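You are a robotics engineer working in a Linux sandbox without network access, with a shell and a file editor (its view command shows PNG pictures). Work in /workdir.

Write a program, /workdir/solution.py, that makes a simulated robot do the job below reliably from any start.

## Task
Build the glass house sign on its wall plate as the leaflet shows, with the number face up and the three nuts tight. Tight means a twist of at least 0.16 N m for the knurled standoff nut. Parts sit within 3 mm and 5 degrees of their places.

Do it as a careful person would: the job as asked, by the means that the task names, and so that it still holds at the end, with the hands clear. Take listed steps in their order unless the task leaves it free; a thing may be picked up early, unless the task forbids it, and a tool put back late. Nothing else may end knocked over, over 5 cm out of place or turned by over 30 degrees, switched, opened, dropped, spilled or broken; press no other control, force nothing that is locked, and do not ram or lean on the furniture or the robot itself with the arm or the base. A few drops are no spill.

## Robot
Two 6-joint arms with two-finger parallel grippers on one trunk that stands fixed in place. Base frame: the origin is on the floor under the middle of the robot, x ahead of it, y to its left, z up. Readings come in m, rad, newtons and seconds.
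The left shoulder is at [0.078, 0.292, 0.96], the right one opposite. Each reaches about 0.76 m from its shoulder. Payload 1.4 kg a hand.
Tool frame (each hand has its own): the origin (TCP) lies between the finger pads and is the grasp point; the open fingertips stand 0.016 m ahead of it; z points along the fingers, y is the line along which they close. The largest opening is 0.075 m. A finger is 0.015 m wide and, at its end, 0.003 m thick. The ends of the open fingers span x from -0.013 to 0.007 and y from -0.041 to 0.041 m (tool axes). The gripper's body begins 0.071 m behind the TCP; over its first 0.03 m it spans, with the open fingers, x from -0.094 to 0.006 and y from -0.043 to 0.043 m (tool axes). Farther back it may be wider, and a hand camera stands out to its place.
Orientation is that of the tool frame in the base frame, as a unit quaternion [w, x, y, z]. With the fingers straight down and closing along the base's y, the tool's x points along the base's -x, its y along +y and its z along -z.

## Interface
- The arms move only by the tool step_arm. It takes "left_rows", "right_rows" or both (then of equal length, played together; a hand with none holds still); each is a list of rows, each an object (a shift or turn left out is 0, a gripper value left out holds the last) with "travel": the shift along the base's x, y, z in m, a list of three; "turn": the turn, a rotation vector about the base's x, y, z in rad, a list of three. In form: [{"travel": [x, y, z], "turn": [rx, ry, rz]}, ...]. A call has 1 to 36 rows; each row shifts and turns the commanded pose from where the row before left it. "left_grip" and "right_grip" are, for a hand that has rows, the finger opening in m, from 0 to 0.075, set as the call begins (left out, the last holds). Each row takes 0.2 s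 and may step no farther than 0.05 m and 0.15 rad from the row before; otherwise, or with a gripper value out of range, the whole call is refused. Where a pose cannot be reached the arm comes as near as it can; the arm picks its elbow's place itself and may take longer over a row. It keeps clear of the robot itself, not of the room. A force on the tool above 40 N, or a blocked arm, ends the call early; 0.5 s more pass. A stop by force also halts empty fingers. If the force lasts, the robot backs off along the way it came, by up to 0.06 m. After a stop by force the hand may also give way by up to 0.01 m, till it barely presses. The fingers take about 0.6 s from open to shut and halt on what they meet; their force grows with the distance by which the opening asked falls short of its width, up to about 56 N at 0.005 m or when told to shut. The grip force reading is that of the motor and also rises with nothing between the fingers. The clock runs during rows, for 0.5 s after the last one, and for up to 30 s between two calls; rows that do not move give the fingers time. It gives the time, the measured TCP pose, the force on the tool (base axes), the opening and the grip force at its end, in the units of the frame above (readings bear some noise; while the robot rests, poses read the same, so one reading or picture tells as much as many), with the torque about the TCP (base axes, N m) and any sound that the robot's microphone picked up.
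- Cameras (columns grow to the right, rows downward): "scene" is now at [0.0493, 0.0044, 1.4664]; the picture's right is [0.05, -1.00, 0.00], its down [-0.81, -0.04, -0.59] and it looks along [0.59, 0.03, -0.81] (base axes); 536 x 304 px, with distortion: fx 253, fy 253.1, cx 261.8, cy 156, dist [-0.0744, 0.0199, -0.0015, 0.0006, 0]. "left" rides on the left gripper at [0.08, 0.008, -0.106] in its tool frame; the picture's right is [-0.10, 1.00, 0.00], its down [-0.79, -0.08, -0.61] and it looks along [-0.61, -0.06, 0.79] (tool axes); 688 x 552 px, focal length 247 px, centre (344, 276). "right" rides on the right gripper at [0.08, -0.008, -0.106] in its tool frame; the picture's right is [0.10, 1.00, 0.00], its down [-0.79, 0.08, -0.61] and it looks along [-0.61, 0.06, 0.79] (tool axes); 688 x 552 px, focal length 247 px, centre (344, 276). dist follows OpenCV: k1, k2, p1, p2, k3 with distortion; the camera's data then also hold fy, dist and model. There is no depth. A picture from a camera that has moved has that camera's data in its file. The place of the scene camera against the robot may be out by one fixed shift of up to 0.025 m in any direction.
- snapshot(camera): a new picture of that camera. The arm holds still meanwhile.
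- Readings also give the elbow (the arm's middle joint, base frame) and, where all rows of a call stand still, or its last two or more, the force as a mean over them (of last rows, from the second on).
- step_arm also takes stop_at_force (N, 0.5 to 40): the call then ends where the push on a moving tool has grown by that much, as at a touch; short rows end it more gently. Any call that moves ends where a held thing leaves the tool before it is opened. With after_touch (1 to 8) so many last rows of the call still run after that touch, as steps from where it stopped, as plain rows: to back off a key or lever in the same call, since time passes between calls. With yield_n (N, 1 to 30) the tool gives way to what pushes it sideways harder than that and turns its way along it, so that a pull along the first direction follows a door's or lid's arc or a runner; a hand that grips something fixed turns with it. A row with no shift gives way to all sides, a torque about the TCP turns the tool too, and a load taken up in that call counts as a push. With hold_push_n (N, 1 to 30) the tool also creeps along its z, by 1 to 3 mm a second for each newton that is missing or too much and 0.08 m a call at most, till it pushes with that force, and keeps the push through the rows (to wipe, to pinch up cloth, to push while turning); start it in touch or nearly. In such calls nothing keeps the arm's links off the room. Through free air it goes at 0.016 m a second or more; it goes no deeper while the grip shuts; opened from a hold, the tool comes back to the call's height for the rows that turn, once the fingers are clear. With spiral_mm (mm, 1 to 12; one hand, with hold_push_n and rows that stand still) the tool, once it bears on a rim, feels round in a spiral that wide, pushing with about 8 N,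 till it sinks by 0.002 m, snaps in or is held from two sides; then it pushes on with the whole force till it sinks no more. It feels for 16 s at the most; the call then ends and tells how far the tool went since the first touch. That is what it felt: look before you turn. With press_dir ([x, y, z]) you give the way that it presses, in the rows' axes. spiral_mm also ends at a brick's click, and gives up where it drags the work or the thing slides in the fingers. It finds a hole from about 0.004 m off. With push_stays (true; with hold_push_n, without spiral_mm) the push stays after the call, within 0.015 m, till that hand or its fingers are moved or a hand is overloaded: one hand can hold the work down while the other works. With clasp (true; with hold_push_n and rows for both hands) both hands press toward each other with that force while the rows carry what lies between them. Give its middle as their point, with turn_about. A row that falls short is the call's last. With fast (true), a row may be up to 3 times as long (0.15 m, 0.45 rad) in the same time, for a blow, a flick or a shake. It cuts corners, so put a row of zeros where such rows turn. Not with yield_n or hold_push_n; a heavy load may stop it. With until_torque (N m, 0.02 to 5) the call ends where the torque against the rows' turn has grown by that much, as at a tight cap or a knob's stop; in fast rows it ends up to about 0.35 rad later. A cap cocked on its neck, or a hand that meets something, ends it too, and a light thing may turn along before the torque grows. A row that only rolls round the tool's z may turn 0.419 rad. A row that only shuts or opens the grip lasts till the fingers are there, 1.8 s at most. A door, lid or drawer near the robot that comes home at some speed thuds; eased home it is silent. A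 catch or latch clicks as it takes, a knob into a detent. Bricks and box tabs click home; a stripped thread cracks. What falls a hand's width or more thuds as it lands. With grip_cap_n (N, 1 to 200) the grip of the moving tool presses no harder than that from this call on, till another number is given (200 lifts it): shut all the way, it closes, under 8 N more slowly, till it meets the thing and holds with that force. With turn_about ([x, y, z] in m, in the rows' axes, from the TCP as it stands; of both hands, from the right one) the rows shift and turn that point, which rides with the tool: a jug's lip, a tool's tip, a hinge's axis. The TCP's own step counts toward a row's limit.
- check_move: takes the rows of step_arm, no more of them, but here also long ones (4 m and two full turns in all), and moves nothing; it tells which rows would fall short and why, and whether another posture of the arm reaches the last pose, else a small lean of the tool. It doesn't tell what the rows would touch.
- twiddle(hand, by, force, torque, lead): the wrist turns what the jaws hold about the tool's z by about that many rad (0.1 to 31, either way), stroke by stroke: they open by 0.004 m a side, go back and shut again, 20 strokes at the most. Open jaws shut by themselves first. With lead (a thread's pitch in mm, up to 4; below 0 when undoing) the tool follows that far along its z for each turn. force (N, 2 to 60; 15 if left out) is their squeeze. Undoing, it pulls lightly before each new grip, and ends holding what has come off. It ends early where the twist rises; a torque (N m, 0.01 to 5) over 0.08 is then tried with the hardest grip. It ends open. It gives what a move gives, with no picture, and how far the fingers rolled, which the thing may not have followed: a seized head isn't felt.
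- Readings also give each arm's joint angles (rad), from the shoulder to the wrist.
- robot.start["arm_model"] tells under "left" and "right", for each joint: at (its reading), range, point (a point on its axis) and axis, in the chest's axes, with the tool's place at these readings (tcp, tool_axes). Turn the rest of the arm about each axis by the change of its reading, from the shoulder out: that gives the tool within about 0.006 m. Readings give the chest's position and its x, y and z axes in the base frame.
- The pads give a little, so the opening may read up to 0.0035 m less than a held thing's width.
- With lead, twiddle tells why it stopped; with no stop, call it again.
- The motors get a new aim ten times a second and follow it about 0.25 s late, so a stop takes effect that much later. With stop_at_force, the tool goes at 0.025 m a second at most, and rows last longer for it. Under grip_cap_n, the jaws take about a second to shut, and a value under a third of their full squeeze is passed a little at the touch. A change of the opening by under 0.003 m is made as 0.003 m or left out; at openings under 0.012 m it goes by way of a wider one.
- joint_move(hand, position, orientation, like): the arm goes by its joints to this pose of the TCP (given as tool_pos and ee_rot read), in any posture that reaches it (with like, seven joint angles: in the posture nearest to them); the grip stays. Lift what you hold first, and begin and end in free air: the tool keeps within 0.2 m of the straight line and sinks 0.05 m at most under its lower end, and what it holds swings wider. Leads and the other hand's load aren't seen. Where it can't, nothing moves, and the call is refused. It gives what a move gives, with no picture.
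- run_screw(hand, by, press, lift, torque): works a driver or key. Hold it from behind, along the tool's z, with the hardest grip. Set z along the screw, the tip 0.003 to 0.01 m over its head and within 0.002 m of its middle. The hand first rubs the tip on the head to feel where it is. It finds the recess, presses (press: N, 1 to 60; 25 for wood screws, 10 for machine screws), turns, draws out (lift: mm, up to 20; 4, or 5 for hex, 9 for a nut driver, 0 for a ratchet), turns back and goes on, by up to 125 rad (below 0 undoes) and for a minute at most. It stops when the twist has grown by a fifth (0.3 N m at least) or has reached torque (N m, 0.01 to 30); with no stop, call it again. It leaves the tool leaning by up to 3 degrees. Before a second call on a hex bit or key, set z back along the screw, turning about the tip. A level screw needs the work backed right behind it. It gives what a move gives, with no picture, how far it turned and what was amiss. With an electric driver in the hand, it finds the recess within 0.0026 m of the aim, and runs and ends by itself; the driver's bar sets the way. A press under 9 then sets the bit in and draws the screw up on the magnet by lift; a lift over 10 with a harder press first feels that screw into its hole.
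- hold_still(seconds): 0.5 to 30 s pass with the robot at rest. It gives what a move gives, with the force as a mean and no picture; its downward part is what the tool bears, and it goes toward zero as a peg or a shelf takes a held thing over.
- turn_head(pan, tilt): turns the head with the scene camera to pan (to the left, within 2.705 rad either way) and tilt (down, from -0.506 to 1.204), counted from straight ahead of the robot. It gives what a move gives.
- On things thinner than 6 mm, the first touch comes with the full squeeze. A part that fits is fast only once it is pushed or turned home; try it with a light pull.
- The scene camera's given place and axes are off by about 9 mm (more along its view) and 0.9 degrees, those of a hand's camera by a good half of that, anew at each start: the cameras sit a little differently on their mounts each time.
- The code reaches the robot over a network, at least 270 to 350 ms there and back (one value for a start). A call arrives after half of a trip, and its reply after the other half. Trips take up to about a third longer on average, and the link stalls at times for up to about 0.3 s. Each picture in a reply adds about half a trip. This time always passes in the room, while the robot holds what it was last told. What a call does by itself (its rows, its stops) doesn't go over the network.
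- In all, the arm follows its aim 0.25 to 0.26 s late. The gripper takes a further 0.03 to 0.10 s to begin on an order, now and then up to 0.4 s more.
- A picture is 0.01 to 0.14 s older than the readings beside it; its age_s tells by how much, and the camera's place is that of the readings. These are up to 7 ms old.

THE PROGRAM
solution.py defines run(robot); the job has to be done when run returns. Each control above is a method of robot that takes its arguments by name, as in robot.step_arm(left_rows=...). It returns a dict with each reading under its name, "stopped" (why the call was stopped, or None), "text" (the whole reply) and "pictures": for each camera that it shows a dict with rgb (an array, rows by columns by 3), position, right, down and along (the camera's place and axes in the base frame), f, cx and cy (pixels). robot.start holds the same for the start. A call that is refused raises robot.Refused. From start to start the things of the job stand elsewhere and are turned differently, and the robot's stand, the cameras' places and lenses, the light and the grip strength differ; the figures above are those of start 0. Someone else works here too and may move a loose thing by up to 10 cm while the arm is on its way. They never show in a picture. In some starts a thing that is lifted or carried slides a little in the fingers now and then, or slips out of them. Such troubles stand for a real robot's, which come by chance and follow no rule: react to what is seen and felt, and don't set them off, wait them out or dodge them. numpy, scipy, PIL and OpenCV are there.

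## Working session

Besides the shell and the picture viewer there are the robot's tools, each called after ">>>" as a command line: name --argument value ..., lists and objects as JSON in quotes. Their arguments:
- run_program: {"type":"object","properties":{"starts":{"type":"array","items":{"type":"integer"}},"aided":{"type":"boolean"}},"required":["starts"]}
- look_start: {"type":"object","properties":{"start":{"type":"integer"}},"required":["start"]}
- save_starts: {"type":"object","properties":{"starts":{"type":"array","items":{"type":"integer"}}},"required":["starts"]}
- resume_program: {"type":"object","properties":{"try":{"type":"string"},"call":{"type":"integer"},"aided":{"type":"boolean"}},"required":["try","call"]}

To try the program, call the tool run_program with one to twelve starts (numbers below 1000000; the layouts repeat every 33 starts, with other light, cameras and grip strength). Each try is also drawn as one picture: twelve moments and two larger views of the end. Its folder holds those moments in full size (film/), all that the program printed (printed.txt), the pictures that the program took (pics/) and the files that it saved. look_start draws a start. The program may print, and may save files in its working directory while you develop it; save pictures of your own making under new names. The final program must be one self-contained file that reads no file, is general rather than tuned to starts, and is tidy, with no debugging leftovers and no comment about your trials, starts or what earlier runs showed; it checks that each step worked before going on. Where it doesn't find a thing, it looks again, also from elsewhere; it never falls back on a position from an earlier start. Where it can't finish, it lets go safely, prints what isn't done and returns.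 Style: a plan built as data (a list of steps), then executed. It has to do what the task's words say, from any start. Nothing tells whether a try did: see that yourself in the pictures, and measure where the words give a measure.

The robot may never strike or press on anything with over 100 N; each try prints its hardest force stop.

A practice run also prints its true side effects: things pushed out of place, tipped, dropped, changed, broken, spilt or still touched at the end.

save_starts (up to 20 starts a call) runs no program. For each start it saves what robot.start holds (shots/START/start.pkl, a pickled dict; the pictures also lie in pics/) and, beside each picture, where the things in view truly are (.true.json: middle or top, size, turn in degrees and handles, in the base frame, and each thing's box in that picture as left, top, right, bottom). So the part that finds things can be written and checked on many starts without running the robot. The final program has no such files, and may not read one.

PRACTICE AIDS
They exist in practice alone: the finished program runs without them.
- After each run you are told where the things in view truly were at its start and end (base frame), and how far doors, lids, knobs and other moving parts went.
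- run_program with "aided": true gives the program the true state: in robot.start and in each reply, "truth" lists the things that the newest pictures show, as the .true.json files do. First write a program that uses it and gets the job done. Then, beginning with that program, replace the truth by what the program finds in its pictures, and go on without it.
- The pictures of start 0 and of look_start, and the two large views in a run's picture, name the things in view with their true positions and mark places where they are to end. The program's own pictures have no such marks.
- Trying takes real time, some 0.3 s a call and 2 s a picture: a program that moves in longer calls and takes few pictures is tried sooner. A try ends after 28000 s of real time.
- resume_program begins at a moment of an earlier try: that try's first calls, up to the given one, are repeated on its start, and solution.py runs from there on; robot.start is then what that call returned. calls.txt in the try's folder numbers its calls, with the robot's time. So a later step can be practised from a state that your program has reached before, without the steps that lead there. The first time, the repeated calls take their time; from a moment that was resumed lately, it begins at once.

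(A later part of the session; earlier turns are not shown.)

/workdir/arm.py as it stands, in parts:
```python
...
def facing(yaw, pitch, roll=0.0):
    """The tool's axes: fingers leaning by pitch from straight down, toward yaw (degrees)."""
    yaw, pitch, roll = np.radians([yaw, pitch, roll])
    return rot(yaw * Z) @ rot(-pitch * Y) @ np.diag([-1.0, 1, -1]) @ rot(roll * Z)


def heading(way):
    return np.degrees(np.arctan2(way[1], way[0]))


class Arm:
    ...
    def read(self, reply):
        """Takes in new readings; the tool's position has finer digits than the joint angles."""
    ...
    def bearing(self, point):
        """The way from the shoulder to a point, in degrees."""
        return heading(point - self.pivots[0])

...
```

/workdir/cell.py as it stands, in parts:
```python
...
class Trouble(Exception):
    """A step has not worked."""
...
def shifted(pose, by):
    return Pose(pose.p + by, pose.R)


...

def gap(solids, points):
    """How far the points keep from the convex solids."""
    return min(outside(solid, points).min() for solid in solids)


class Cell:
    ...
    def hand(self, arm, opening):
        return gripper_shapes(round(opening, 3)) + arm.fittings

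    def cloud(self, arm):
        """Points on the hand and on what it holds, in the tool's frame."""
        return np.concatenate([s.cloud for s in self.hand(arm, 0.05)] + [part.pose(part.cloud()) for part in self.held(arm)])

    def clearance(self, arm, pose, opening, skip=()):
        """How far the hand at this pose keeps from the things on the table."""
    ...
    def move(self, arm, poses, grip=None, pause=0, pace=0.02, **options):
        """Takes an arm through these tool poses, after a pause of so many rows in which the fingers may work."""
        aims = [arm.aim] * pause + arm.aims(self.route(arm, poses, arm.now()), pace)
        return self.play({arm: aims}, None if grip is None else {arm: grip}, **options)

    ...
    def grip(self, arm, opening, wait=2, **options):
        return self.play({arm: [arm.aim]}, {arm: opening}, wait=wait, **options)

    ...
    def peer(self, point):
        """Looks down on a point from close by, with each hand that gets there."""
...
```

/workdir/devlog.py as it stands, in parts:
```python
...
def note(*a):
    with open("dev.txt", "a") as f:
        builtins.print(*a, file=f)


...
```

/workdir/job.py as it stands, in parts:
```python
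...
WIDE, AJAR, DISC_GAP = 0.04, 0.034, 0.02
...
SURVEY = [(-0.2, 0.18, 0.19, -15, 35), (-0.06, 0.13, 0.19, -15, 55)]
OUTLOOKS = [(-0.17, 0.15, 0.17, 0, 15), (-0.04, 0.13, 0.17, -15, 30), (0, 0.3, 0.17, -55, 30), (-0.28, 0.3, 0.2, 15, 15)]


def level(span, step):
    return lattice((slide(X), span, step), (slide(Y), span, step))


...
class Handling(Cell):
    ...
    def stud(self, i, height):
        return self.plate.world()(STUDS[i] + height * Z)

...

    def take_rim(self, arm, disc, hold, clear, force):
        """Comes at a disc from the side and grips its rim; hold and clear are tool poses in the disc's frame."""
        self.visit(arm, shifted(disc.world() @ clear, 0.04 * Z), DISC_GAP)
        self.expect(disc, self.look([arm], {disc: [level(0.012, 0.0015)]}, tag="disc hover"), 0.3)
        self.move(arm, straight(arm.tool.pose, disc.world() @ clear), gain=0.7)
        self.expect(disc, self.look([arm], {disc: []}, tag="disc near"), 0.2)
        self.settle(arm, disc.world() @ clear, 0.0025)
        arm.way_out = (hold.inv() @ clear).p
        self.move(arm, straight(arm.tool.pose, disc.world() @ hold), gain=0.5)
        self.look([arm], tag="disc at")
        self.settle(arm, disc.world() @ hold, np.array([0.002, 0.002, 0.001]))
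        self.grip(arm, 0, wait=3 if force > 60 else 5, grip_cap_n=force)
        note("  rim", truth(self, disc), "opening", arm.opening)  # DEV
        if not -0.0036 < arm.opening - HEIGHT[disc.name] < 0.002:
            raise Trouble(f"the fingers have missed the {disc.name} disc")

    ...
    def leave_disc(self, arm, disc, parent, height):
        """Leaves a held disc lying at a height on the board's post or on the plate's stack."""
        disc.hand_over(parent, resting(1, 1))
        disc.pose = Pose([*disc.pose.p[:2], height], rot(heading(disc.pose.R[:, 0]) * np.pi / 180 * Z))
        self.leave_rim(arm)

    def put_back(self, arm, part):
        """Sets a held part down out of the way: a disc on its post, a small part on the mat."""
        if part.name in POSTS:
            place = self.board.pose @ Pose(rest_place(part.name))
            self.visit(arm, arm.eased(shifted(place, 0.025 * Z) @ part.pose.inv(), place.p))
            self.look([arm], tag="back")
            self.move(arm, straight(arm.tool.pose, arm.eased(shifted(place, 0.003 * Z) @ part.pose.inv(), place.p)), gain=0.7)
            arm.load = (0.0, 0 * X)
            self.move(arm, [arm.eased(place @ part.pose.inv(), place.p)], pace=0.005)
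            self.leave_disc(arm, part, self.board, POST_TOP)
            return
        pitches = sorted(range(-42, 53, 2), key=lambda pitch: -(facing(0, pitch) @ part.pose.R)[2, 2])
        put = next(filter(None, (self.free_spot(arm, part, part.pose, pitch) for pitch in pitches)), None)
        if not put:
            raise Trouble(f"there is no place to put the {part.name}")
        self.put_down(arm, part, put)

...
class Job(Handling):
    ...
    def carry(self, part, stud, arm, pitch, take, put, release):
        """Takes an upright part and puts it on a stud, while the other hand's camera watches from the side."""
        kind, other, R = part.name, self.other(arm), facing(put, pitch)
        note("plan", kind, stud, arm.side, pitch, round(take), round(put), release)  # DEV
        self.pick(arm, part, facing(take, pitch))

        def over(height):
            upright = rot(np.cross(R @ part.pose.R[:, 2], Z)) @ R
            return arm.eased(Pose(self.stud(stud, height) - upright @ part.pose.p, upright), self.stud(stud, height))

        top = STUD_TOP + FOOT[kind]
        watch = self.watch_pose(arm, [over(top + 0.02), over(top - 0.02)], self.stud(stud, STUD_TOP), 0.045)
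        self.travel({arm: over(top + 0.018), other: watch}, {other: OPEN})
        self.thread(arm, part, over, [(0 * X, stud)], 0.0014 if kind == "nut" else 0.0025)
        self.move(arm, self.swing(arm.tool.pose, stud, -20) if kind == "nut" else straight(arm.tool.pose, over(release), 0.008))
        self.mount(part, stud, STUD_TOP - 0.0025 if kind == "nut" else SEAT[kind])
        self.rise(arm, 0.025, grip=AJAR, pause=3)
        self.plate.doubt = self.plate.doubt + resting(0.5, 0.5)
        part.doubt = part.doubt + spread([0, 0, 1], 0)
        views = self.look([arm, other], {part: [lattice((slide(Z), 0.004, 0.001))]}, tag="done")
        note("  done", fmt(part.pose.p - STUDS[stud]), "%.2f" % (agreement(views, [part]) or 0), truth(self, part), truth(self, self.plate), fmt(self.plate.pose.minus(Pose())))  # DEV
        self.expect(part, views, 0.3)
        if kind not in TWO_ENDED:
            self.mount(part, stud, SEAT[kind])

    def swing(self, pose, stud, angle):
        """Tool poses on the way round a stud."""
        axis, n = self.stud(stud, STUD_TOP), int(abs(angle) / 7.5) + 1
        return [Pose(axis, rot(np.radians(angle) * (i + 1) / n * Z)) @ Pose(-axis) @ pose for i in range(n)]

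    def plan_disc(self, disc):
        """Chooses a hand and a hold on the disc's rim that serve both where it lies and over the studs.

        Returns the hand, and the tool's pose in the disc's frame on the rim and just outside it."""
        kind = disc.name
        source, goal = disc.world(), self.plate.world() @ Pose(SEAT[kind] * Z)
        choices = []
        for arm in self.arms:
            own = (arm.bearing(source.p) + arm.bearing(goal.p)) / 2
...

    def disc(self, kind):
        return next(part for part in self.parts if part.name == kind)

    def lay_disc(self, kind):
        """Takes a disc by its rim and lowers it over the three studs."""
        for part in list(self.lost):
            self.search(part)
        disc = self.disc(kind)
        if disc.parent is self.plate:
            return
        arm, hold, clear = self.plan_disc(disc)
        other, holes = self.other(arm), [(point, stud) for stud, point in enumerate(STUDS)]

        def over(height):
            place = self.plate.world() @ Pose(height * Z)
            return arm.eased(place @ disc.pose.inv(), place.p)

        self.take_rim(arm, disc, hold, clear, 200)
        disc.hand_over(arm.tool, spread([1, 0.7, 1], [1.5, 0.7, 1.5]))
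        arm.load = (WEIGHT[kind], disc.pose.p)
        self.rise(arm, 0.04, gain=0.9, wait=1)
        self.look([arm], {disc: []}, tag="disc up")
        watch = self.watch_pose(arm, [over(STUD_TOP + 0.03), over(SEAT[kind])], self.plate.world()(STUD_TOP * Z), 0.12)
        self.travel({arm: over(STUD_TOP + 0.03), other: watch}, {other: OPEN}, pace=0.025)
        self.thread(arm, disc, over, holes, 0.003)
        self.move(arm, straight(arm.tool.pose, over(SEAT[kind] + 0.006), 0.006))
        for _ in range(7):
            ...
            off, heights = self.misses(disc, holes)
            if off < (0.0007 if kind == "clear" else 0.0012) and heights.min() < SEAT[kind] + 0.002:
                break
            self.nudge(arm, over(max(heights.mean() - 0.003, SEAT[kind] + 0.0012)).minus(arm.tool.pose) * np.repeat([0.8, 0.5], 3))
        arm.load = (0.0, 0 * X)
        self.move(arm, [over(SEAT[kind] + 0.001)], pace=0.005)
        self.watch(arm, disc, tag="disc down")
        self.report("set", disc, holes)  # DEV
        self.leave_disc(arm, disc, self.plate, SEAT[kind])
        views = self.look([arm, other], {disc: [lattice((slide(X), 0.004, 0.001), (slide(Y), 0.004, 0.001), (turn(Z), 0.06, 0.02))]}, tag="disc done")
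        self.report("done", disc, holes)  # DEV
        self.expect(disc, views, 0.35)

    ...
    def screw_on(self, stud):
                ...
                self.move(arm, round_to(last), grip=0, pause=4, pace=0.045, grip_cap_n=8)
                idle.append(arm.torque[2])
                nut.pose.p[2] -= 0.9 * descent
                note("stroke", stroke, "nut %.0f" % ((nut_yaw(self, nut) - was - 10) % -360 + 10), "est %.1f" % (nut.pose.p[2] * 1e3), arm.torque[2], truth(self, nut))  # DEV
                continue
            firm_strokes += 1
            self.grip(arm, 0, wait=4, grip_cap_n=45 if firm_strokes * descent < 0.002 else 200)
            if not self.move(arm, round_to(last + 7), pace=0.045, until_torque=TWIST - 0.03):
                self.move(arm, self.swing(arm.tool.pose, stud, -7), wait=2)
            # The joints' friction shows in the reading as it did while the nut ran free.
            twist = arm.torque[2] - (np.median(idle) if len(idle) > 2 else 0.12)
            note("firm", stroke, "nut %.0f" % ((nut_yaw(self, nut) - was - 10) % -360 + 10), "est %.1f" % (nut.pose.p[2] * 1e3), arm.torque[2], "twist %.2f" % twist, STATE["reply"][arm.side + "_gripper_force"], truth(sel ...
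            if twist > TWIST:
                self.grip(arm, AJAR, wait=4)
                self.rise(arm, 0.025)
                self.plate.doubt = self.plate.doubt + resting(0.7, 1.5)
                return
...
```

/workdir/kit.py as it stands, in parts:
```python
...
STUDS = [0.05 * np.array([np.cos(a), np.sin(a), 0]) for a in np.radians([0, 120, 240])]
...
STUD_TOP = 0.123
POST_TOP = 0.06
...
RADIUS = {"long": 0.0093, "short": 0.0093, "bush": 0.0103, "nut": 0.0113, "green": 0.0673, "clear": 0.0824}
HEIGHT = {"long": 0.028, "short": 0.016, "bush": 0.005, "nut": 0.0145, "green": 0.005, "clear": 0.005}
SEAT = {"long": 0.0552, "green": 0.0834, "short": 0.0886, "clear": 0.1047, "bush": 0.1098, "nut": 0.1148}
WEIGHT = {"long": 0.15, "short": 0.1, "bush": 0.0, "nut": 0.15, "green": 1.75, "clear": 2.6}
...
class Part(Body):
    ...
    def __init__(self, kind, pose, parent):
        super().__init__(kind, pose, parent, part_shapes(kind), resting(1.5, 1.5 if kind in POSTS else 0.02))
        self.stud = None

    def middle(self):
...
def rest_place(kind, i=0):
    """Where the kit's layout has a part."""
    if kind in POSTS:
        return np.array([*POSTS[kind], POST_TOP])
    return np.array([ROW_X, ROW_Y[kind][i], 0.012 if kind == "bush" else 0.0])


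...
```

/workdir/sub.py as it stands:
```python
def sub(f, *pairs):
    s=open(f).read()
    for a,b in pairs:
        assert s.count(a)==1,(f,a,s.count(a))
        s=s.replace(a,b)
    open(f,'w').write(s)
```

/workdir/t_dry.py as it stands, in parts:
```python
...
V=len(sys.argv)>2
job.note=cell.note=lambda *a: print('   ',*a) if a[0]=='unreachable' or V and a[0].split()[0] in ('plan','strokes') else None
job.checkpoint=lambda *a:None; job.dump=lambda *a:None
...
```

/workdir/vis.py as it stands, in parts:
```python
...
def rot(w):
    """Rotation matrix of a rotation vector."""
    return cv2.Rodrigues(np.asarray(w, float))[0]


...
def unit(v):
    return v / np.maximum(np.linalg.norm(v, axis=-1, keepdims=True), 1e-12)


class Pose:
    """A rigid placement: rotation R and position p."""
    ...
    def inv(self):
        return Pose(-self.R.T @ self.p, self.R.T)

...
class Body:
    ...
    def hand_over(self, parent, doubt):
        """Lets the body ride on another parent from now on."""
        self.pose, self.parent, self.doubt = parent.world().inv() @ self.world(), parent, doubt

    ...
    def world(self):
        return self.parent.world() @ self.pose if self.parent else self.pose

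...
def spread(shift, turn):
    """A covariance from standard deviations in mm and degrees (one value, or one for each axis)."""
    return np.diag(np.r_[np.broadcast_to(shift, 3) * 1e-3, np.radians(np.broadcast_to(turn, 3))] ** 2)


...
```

```bash
cd /workdir; python - <<'EOF'
from sub import sub
s=open('job.py').read()
a=s.index("    def plan_disc(self"); b=s.index("    def disc(self, kind)")
s=s[:a]+'''    def rim_room(self, arm, disc, place, hold):
        """How much room the arm has for a hold on a disc at this place, and the way out from it in the tool's axes."""
        arm.load = (WEIGHT[disc.name], hold.inv().p)
        room = arm.room([place @ hold, shifted(place @ hold, 0.06 * Z)], -0.05)
        arm.load = (0.0, 0 * X)
        rim = hold.inv()(disc.cloud())
        if room < -0.05 or gap(self.hand(arm, DISC_GAP), rim) < 0.003 or self.clearance(arm, place @ hold, DISC_GAP, [disc]) < 0.0035:
            return -1, None
        best = (-1, None)
        for angle in np.radians([0, 30, -30, 60, -60]):
            way = hold.R.T @ rot(angle * Z) @ unit(hold([-0.003, 0, 0.008]) * [1, 1, 0])
            out = next((d * way for d in np.arange(0.03, 0.075, 0.004) if gap(self.hand(arm, 0), rim - d * way) > 0.011), None)
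            if out is not None and all(self.clearance(arm, place @ hold @ Pose(f * out), DISC_GAP, [disc]) > 0.004 for f in (1, 0.5)):
                best = max(best, (min(room, arm.room([place @ hold @ Pose(out)]), 0.08), out), key=lambda item: item[0])
        return best

    def plan_disc(self, disc):
        """Chooses a hand and a hold on a disc's rim that serve both where it lies and over the studs.

        Where none does, the plan is to turn the disc first where it lies."""
        places = {"here": Pose(disc.world().p), "there": Pose(self.plate.world()(SEAT[disc.name] * Z))}
        angle = heading(self.plate.world().R[:, 0]) - heading(disc.world().R[:, 0])

        def hold(yaw, aside, roll):
            R, inward = facing(yaw, 90, roll), rot(np.radians(yaw + aside) * Z) @ X
            return Pose(HEIGHT[disc.name] / 2 * Z - (RADIUS[disc.name] - 0.014) * inward - R @ [-0.003, 0, 0.008], R)

        @lru_cache(None)
        def room(place, arm, *how):
            return self.rim_room(arm, disc, places[place], hold(*how))

        def awkward(choice):
            arm, yaw, aside, _ = choice
            across = (places["here"].p[1] - places["there"].p[1]) * arm.sign < -0.05
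            return abs(yaw - np.mean([arm.bearing(place.p) for place in places.values()])) / 30 + abs(aside) / 25 + 2 * across

        choices = sorted(product(self.arms, range(-85, 86, 5), range(-100, 101, 20), (-90, 90)), key=awkward)

        def find(end, by, spare):
            for arm, yaw, *how in choices:
                start, stop = ("here", arm, yaw, *how), (end, arm, yaw + 5 * round(by / 5), *how)
                if room(*stop)[0] > spare and room(*start)[0] > spare:
                    note("   hold", end, round(by), arm.side, yaw, *how, "%.2f %.2f" % (room(*start)[0], room(*stop)[0]))  # DEV
                    pose = disc.world().inv() @ places["here"] @ hold(yaw, *how)
                    return DiscPlan(arm, pose, room(*start)[1], room(*stop)[1], by if end == "here" else None)
            return None

        for spare, may_turn in ((0.07, False), (0.04, False), (0.07, True), (0.04, True), (0, False), (-0.04, False)):
            for first in (15, -15, 30, -30, 45, -45, 60, -60) if may_turn and disc.parent is self.board else (0,):
                plan = find("there", angle - first, spare)
                plan = find("here", first, spare) if plan and first else plan
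                if plan:
                    return plan
        raise Trouble(f"no hand can take the {disc.name} disc to the studs")

'''+s[b:]
open('job.py','w').write(s)
sub('job.py',
('''def level(span''','''# A hand, its pose on a disc in the disc's frame, its ways off the rim before and after, and the angle of a turn on the spot.
DiscPlan = namedtuple("DiscPlan", "arm hold way_in way_out turn")


def level(span'''),
('''
]


# A hand''' if False else '''(-0.28, 0.3, 0.2, 15, 15)]


''','''(-0.28, 0.3, 0.2, 15, 15)]
'''),
('''    def take_rim(self, arm, disc, hold, clear, force):
        """Comes at a disc from the side and grips its rim; hold and clear are tool poses in the disc's frame."""
''','''    def take_rim(self, disc, plan, force):
        """Comes at a disc from the side and grips its rim."""
        arm, hold, clear = plan.arm, plan.hold, plan.hold @ Pose(plan.way_in)
'''),
('''arm.way_out = (hold.inv() @ clear).p''','''arm.way_out = plan.way_in'''),
('''            place = self.board.pose @ Pose(rest_place(part.name))
''','''            place = self.board.pose @ part.home
'''),
('''        arm, hold, clear = self.plan_disc(disc)
        other, holes = self.other(arm), [(point, stud) for stud, point in enumerate(STUDS)]
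''','''        plan = self.plan_disc(disc)
        for _ in range(3):
            if plan.turn is None:
                self.carry_disc(disc, plan)
                return
            self.take_rim(disc, plan, 200)
            disc.hand_over(plan.arm.tool, disc.doubt)
            self.move(plan.arm, swing(plan.arm.tool.pose, disc.world().p, plan.turn), pace=0.012)
            self.leave_disc(plan.arm, disc, self.board, POST_TOP)
            self.peer(disc.world().p)
            plan = self.plan_disc(disc)
        raise Trouble(f"the {kind} disc doesn't come to lie handily")

    def carry_disc(self, disc, plan):
        """Takes a disc by its rim and lowers it over the three studs, while the other hand's camera watches."""
        kind, arm, other = disc.name, plan.arm, self.other(plan.arm)
        holes = [(point, stud) for stud, point in enumerate(STUDS)]
'''),
('''        """Takes a disc by its rim and lowers it over the three studs."""
''','''        """Sees to it that a disc lies on the barrels."""
'''),
('''        self.take_rim(arm, disc, hold, clear, 200)
        disc.hand_over(arm.tool, spread([1, 0.7''','''        self.take_rim(disc, plan, 200)
        disc.hand_over(arm.tool, spread([1, 0.7'''),
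('''        self.leave_disc(arm, disc, self.plate, SEAT[kind])
''','''        arm.way_out = plan.way_out
        self.leave_disc(arm, disc, self.plate, SEAT[kind])
'''),
('''                arm, hold, clear = self.plan_disc(disc)
                self.take_rim(arm, disc, hold, clear, 25)
''','''                plan = self.plan_disc(disc)
                arm = plan.arm
                self.take_rim(disc, plan, 25)
'''),
('''        self.grip(arm, 0, wait=3 if force > 60 else 5, grip_cap_n=force)
''','''        self.grip(arm, 0, wait=4, grip_cap_n=force)
        disc.home = disc.pose
'''),
('''    def swing(self, pose, stud, angle):
        """Tool poses on the way round a stud."""
        axis, n = self.stud(stud, STUD_TOP), int(abs(angle) / 7.5) + 1
        return [Pose(axis, rot(np.radians(angle) * (i + 1) / n * Z)) @ Pose(-axis) @ pose for i in range(n)]

''',''),
('self.swing(arm.tool.pose, stud, -20)','swing(arm.tool.pose, self.stud(stud, STUD_TOP), -20)'),
('self.swing(arm.tool.pose, stud, -7)','swing(arm.tool.pose, self.stud(stud, STUD_TOP), -7)'),
)
sub('cell.py',('''def gap(''','''def swing(pose, axis, angle):
    """Poses on the way round an upright axis, by so many degrees."""
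    n = int(abs(angle) / 7.5) + 1
    return [Pose(axis, rot(np.radians(angle) * (i + 1) / n * Z)) @ Pose(-axis) @ pose for i in range(n)]


def gap('''))
sub('kit.py',('''        self.stud = None
''','''        self.stud, self.home = None, pose
'''))
EOF
sed -i "s/in ('plan','strokes')/in ('hold','strokes')/; s/^L=.*/L=[(.5,0),(.5,.1),(.55,0),(.55,.05),(.6,-.1),(.6,.1),(.65,-.05),(.65,.1),(.5,-.1),(.6,0)]/" t_dry.py
export OMP_NUM_THREADS=1; (python t_dry.py 0 v > tmp/d0.txt 2>&1 & python t_dry.py 1 v > tmp/d1.txt 2>&1; wait); cat tmp/d0.txt tmp/d1.txt | cut -c1-200 | sed 's/^ *//' | tr '\n' '|' | sed 's/|(/\n(/g'
```

```text
hold there -15 right 10 0 -90 0.08 0.08|hold here 15 right 35 -40 90 0.08 0.08|hold there -15 right 10 0 -90 0.08 0.08|clear disc, number up: no hand can take the clear disc to the studs|clear disc, number up: no hand can take the clear disc to the studs|clear disc, number up: no hand can take the clear disc to the studs|clear disc, number up: no hand can take the clear disc to the studs
(0.5, 0) False sim 200 cpu 56|hold there 0 left -65 -60 90 0.08 0.08|hold there 15 right 60 20 90 0.08 0.08|hold here -15 right 60 40 90 0.08 0.08|hold there 15 right 60 20 90 0.08 0.08|hold there 0 left 0 0 90 0.08 0.08|strokes right 55 69 -11|strokes right 45 76 -4|strokes right 45 69 -11
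(0.55, 0) True sim 971 cpu 25|hold there 0 left -75 -20 90 0.08 0.08|hold there 15 right 45 -20 90 0.08 0.08|hold here -15 right 45 20 90 0.08 0.08|hold there 15 right 45 -20 90 0.08 0.08|hold there 0 left -35 0 -90 0.08 0.08|strokes right 55 59 -21|strokes right 45 65 -15|strokes right 45 57 -23|unreachable [0.5984 0.2023 0.9469] [ 0.1182  1.1272  0.2436  1.4027  1.1886 -0.7697]|outlook: the left hand can't reach [0.6  0.2  0.95]
(0.6, -0.1) True sim 980 cpu 25|hold there 0 left -35 20 -90 0.08 0.08|hold there 0 right 40 0 90 0.08 0.08|hold there 0 left -30 0 -90 0.08 0.08|strokes right 60 41 16|strokes right 60 67 -13|strokes right 50 60 -20|unreachable [0.6073 0.0807 0.9469] [0.391  1.0136 0.5233 1.0824 1.6352 0.112 ]|outlook: the left hand can't reach [0.61 0.08 0.95]|unreachable [0.6484 0.2523 0.9469] [ 0.0193  1.0505  0.4731  1.2851  1.155  -0.8694]|outlook: the left hand can't reach [0.65 0.25 0.95]
(0.65, -0.05) True sim 1135 cpu 12|hold there -15 right -10 0 -90 0.08 0.07|hold here 15 right 5 0 -90 0.08 0.08|hold there -15 right -10 0 -90 0.08 0.07|clear disc, number up: no hand can take the clear disc to the studs|clear disc, number up: no hand can take the clear disc to the studs|clear disc, number up: no hand can take the clear disc to the studs|clear disc, number up: no hand can take the clear disc to the studs
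(0.5, -0.1) False sim 198 cpu 59|hold there 0 right 50 -60 90 0.04 -0.04|hold there 15 right 65 20 90 0.05 0.08|hold here -15 right 75 40 90 0.07 0.06|hold there 15 right 65 20 90 0.05 0.08|hold there 0 right 15 0 -90 0.08 0.08|strokes left 45 18 -62|strokes left 45 19 -61|strokes right 45 81 1
(0.5, 0.1) True sim 986 cpu 41|hold there -15 left -60 -40 90 0.08 0.08|hold here 15 left -55 -40 -90 0.08 0.08|hold there -15 left -60 -40 90 0.08 0.08|hold there 0 right 65 -20 90 0.06 0.08|hold there 0 right 10 0 -90 0.08 0.08|strokes left 45 15 -65|strokes left 45 16 -64|strokes right 45 73 -7
(0.55, 0.05) True sim 977 cpu 31|hold there 0 left -45 -60 -90 0.08 0.08|hold there 0 right 55 -20 90 0.08 0.08|hold there 0 right 35 0 -90 0.08 0.08|strokes left 55 21 -59|strokes left 45 23 -57|strokes left 45 15 -65|unreachable [0.5984 0.4023 0.9469] [-0.265   0.9377  0.6609  1.3418  1.0811 -1.174 ]|outlook: the left hand can't reach [0.6  0.4  0.95]
(0.6, 0.1) True sim 957 cpu 15|hold there 0 left -40 20 -90 0.08 0.08|hold there 0 right 40 0 90 0.08 0.08|hold there 0 right 35 0 -90 0.08 0.08|strokes left 55 8 -42|strokes left 45 25 -55|strokes left 50 17 -63|unreachable [ 0.6073 -0.0307  0.9469] [0.4724 1.0291 0.5233 1.0714 1.6754 0.1828]|outlook: the right hand can't reach [ 0.61 -0.03  0.95]|unreachable [0.6484 0.4023 0.9469] [-0.2424  1.0573  0.4858  1.3851  1.085  -1.148 ]|outlook: the left hand can't reach [0.65 0.4  0.95]
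(0.65, 0.1) True sim 992 cpu 12|hold there 0 left -55 40 -90 0.08 0.08|hold there 0 right 55 -20 90 0.08 0.08|hold there 0 left -5 0 90 0.08 0.08|strokes right 55 52 2|strokes left 45 14 -66|strokes right 45 66 -14|unreachable [0.5984 0.3023 0.9469] [-0.0762  1.3333 -0.1801  1.6971  1.1261 -0.9695]|outlook: the left hand can't reach [0.6  0.3  0.95]
(0.6, 0) True sim 991 cpu 15|
```

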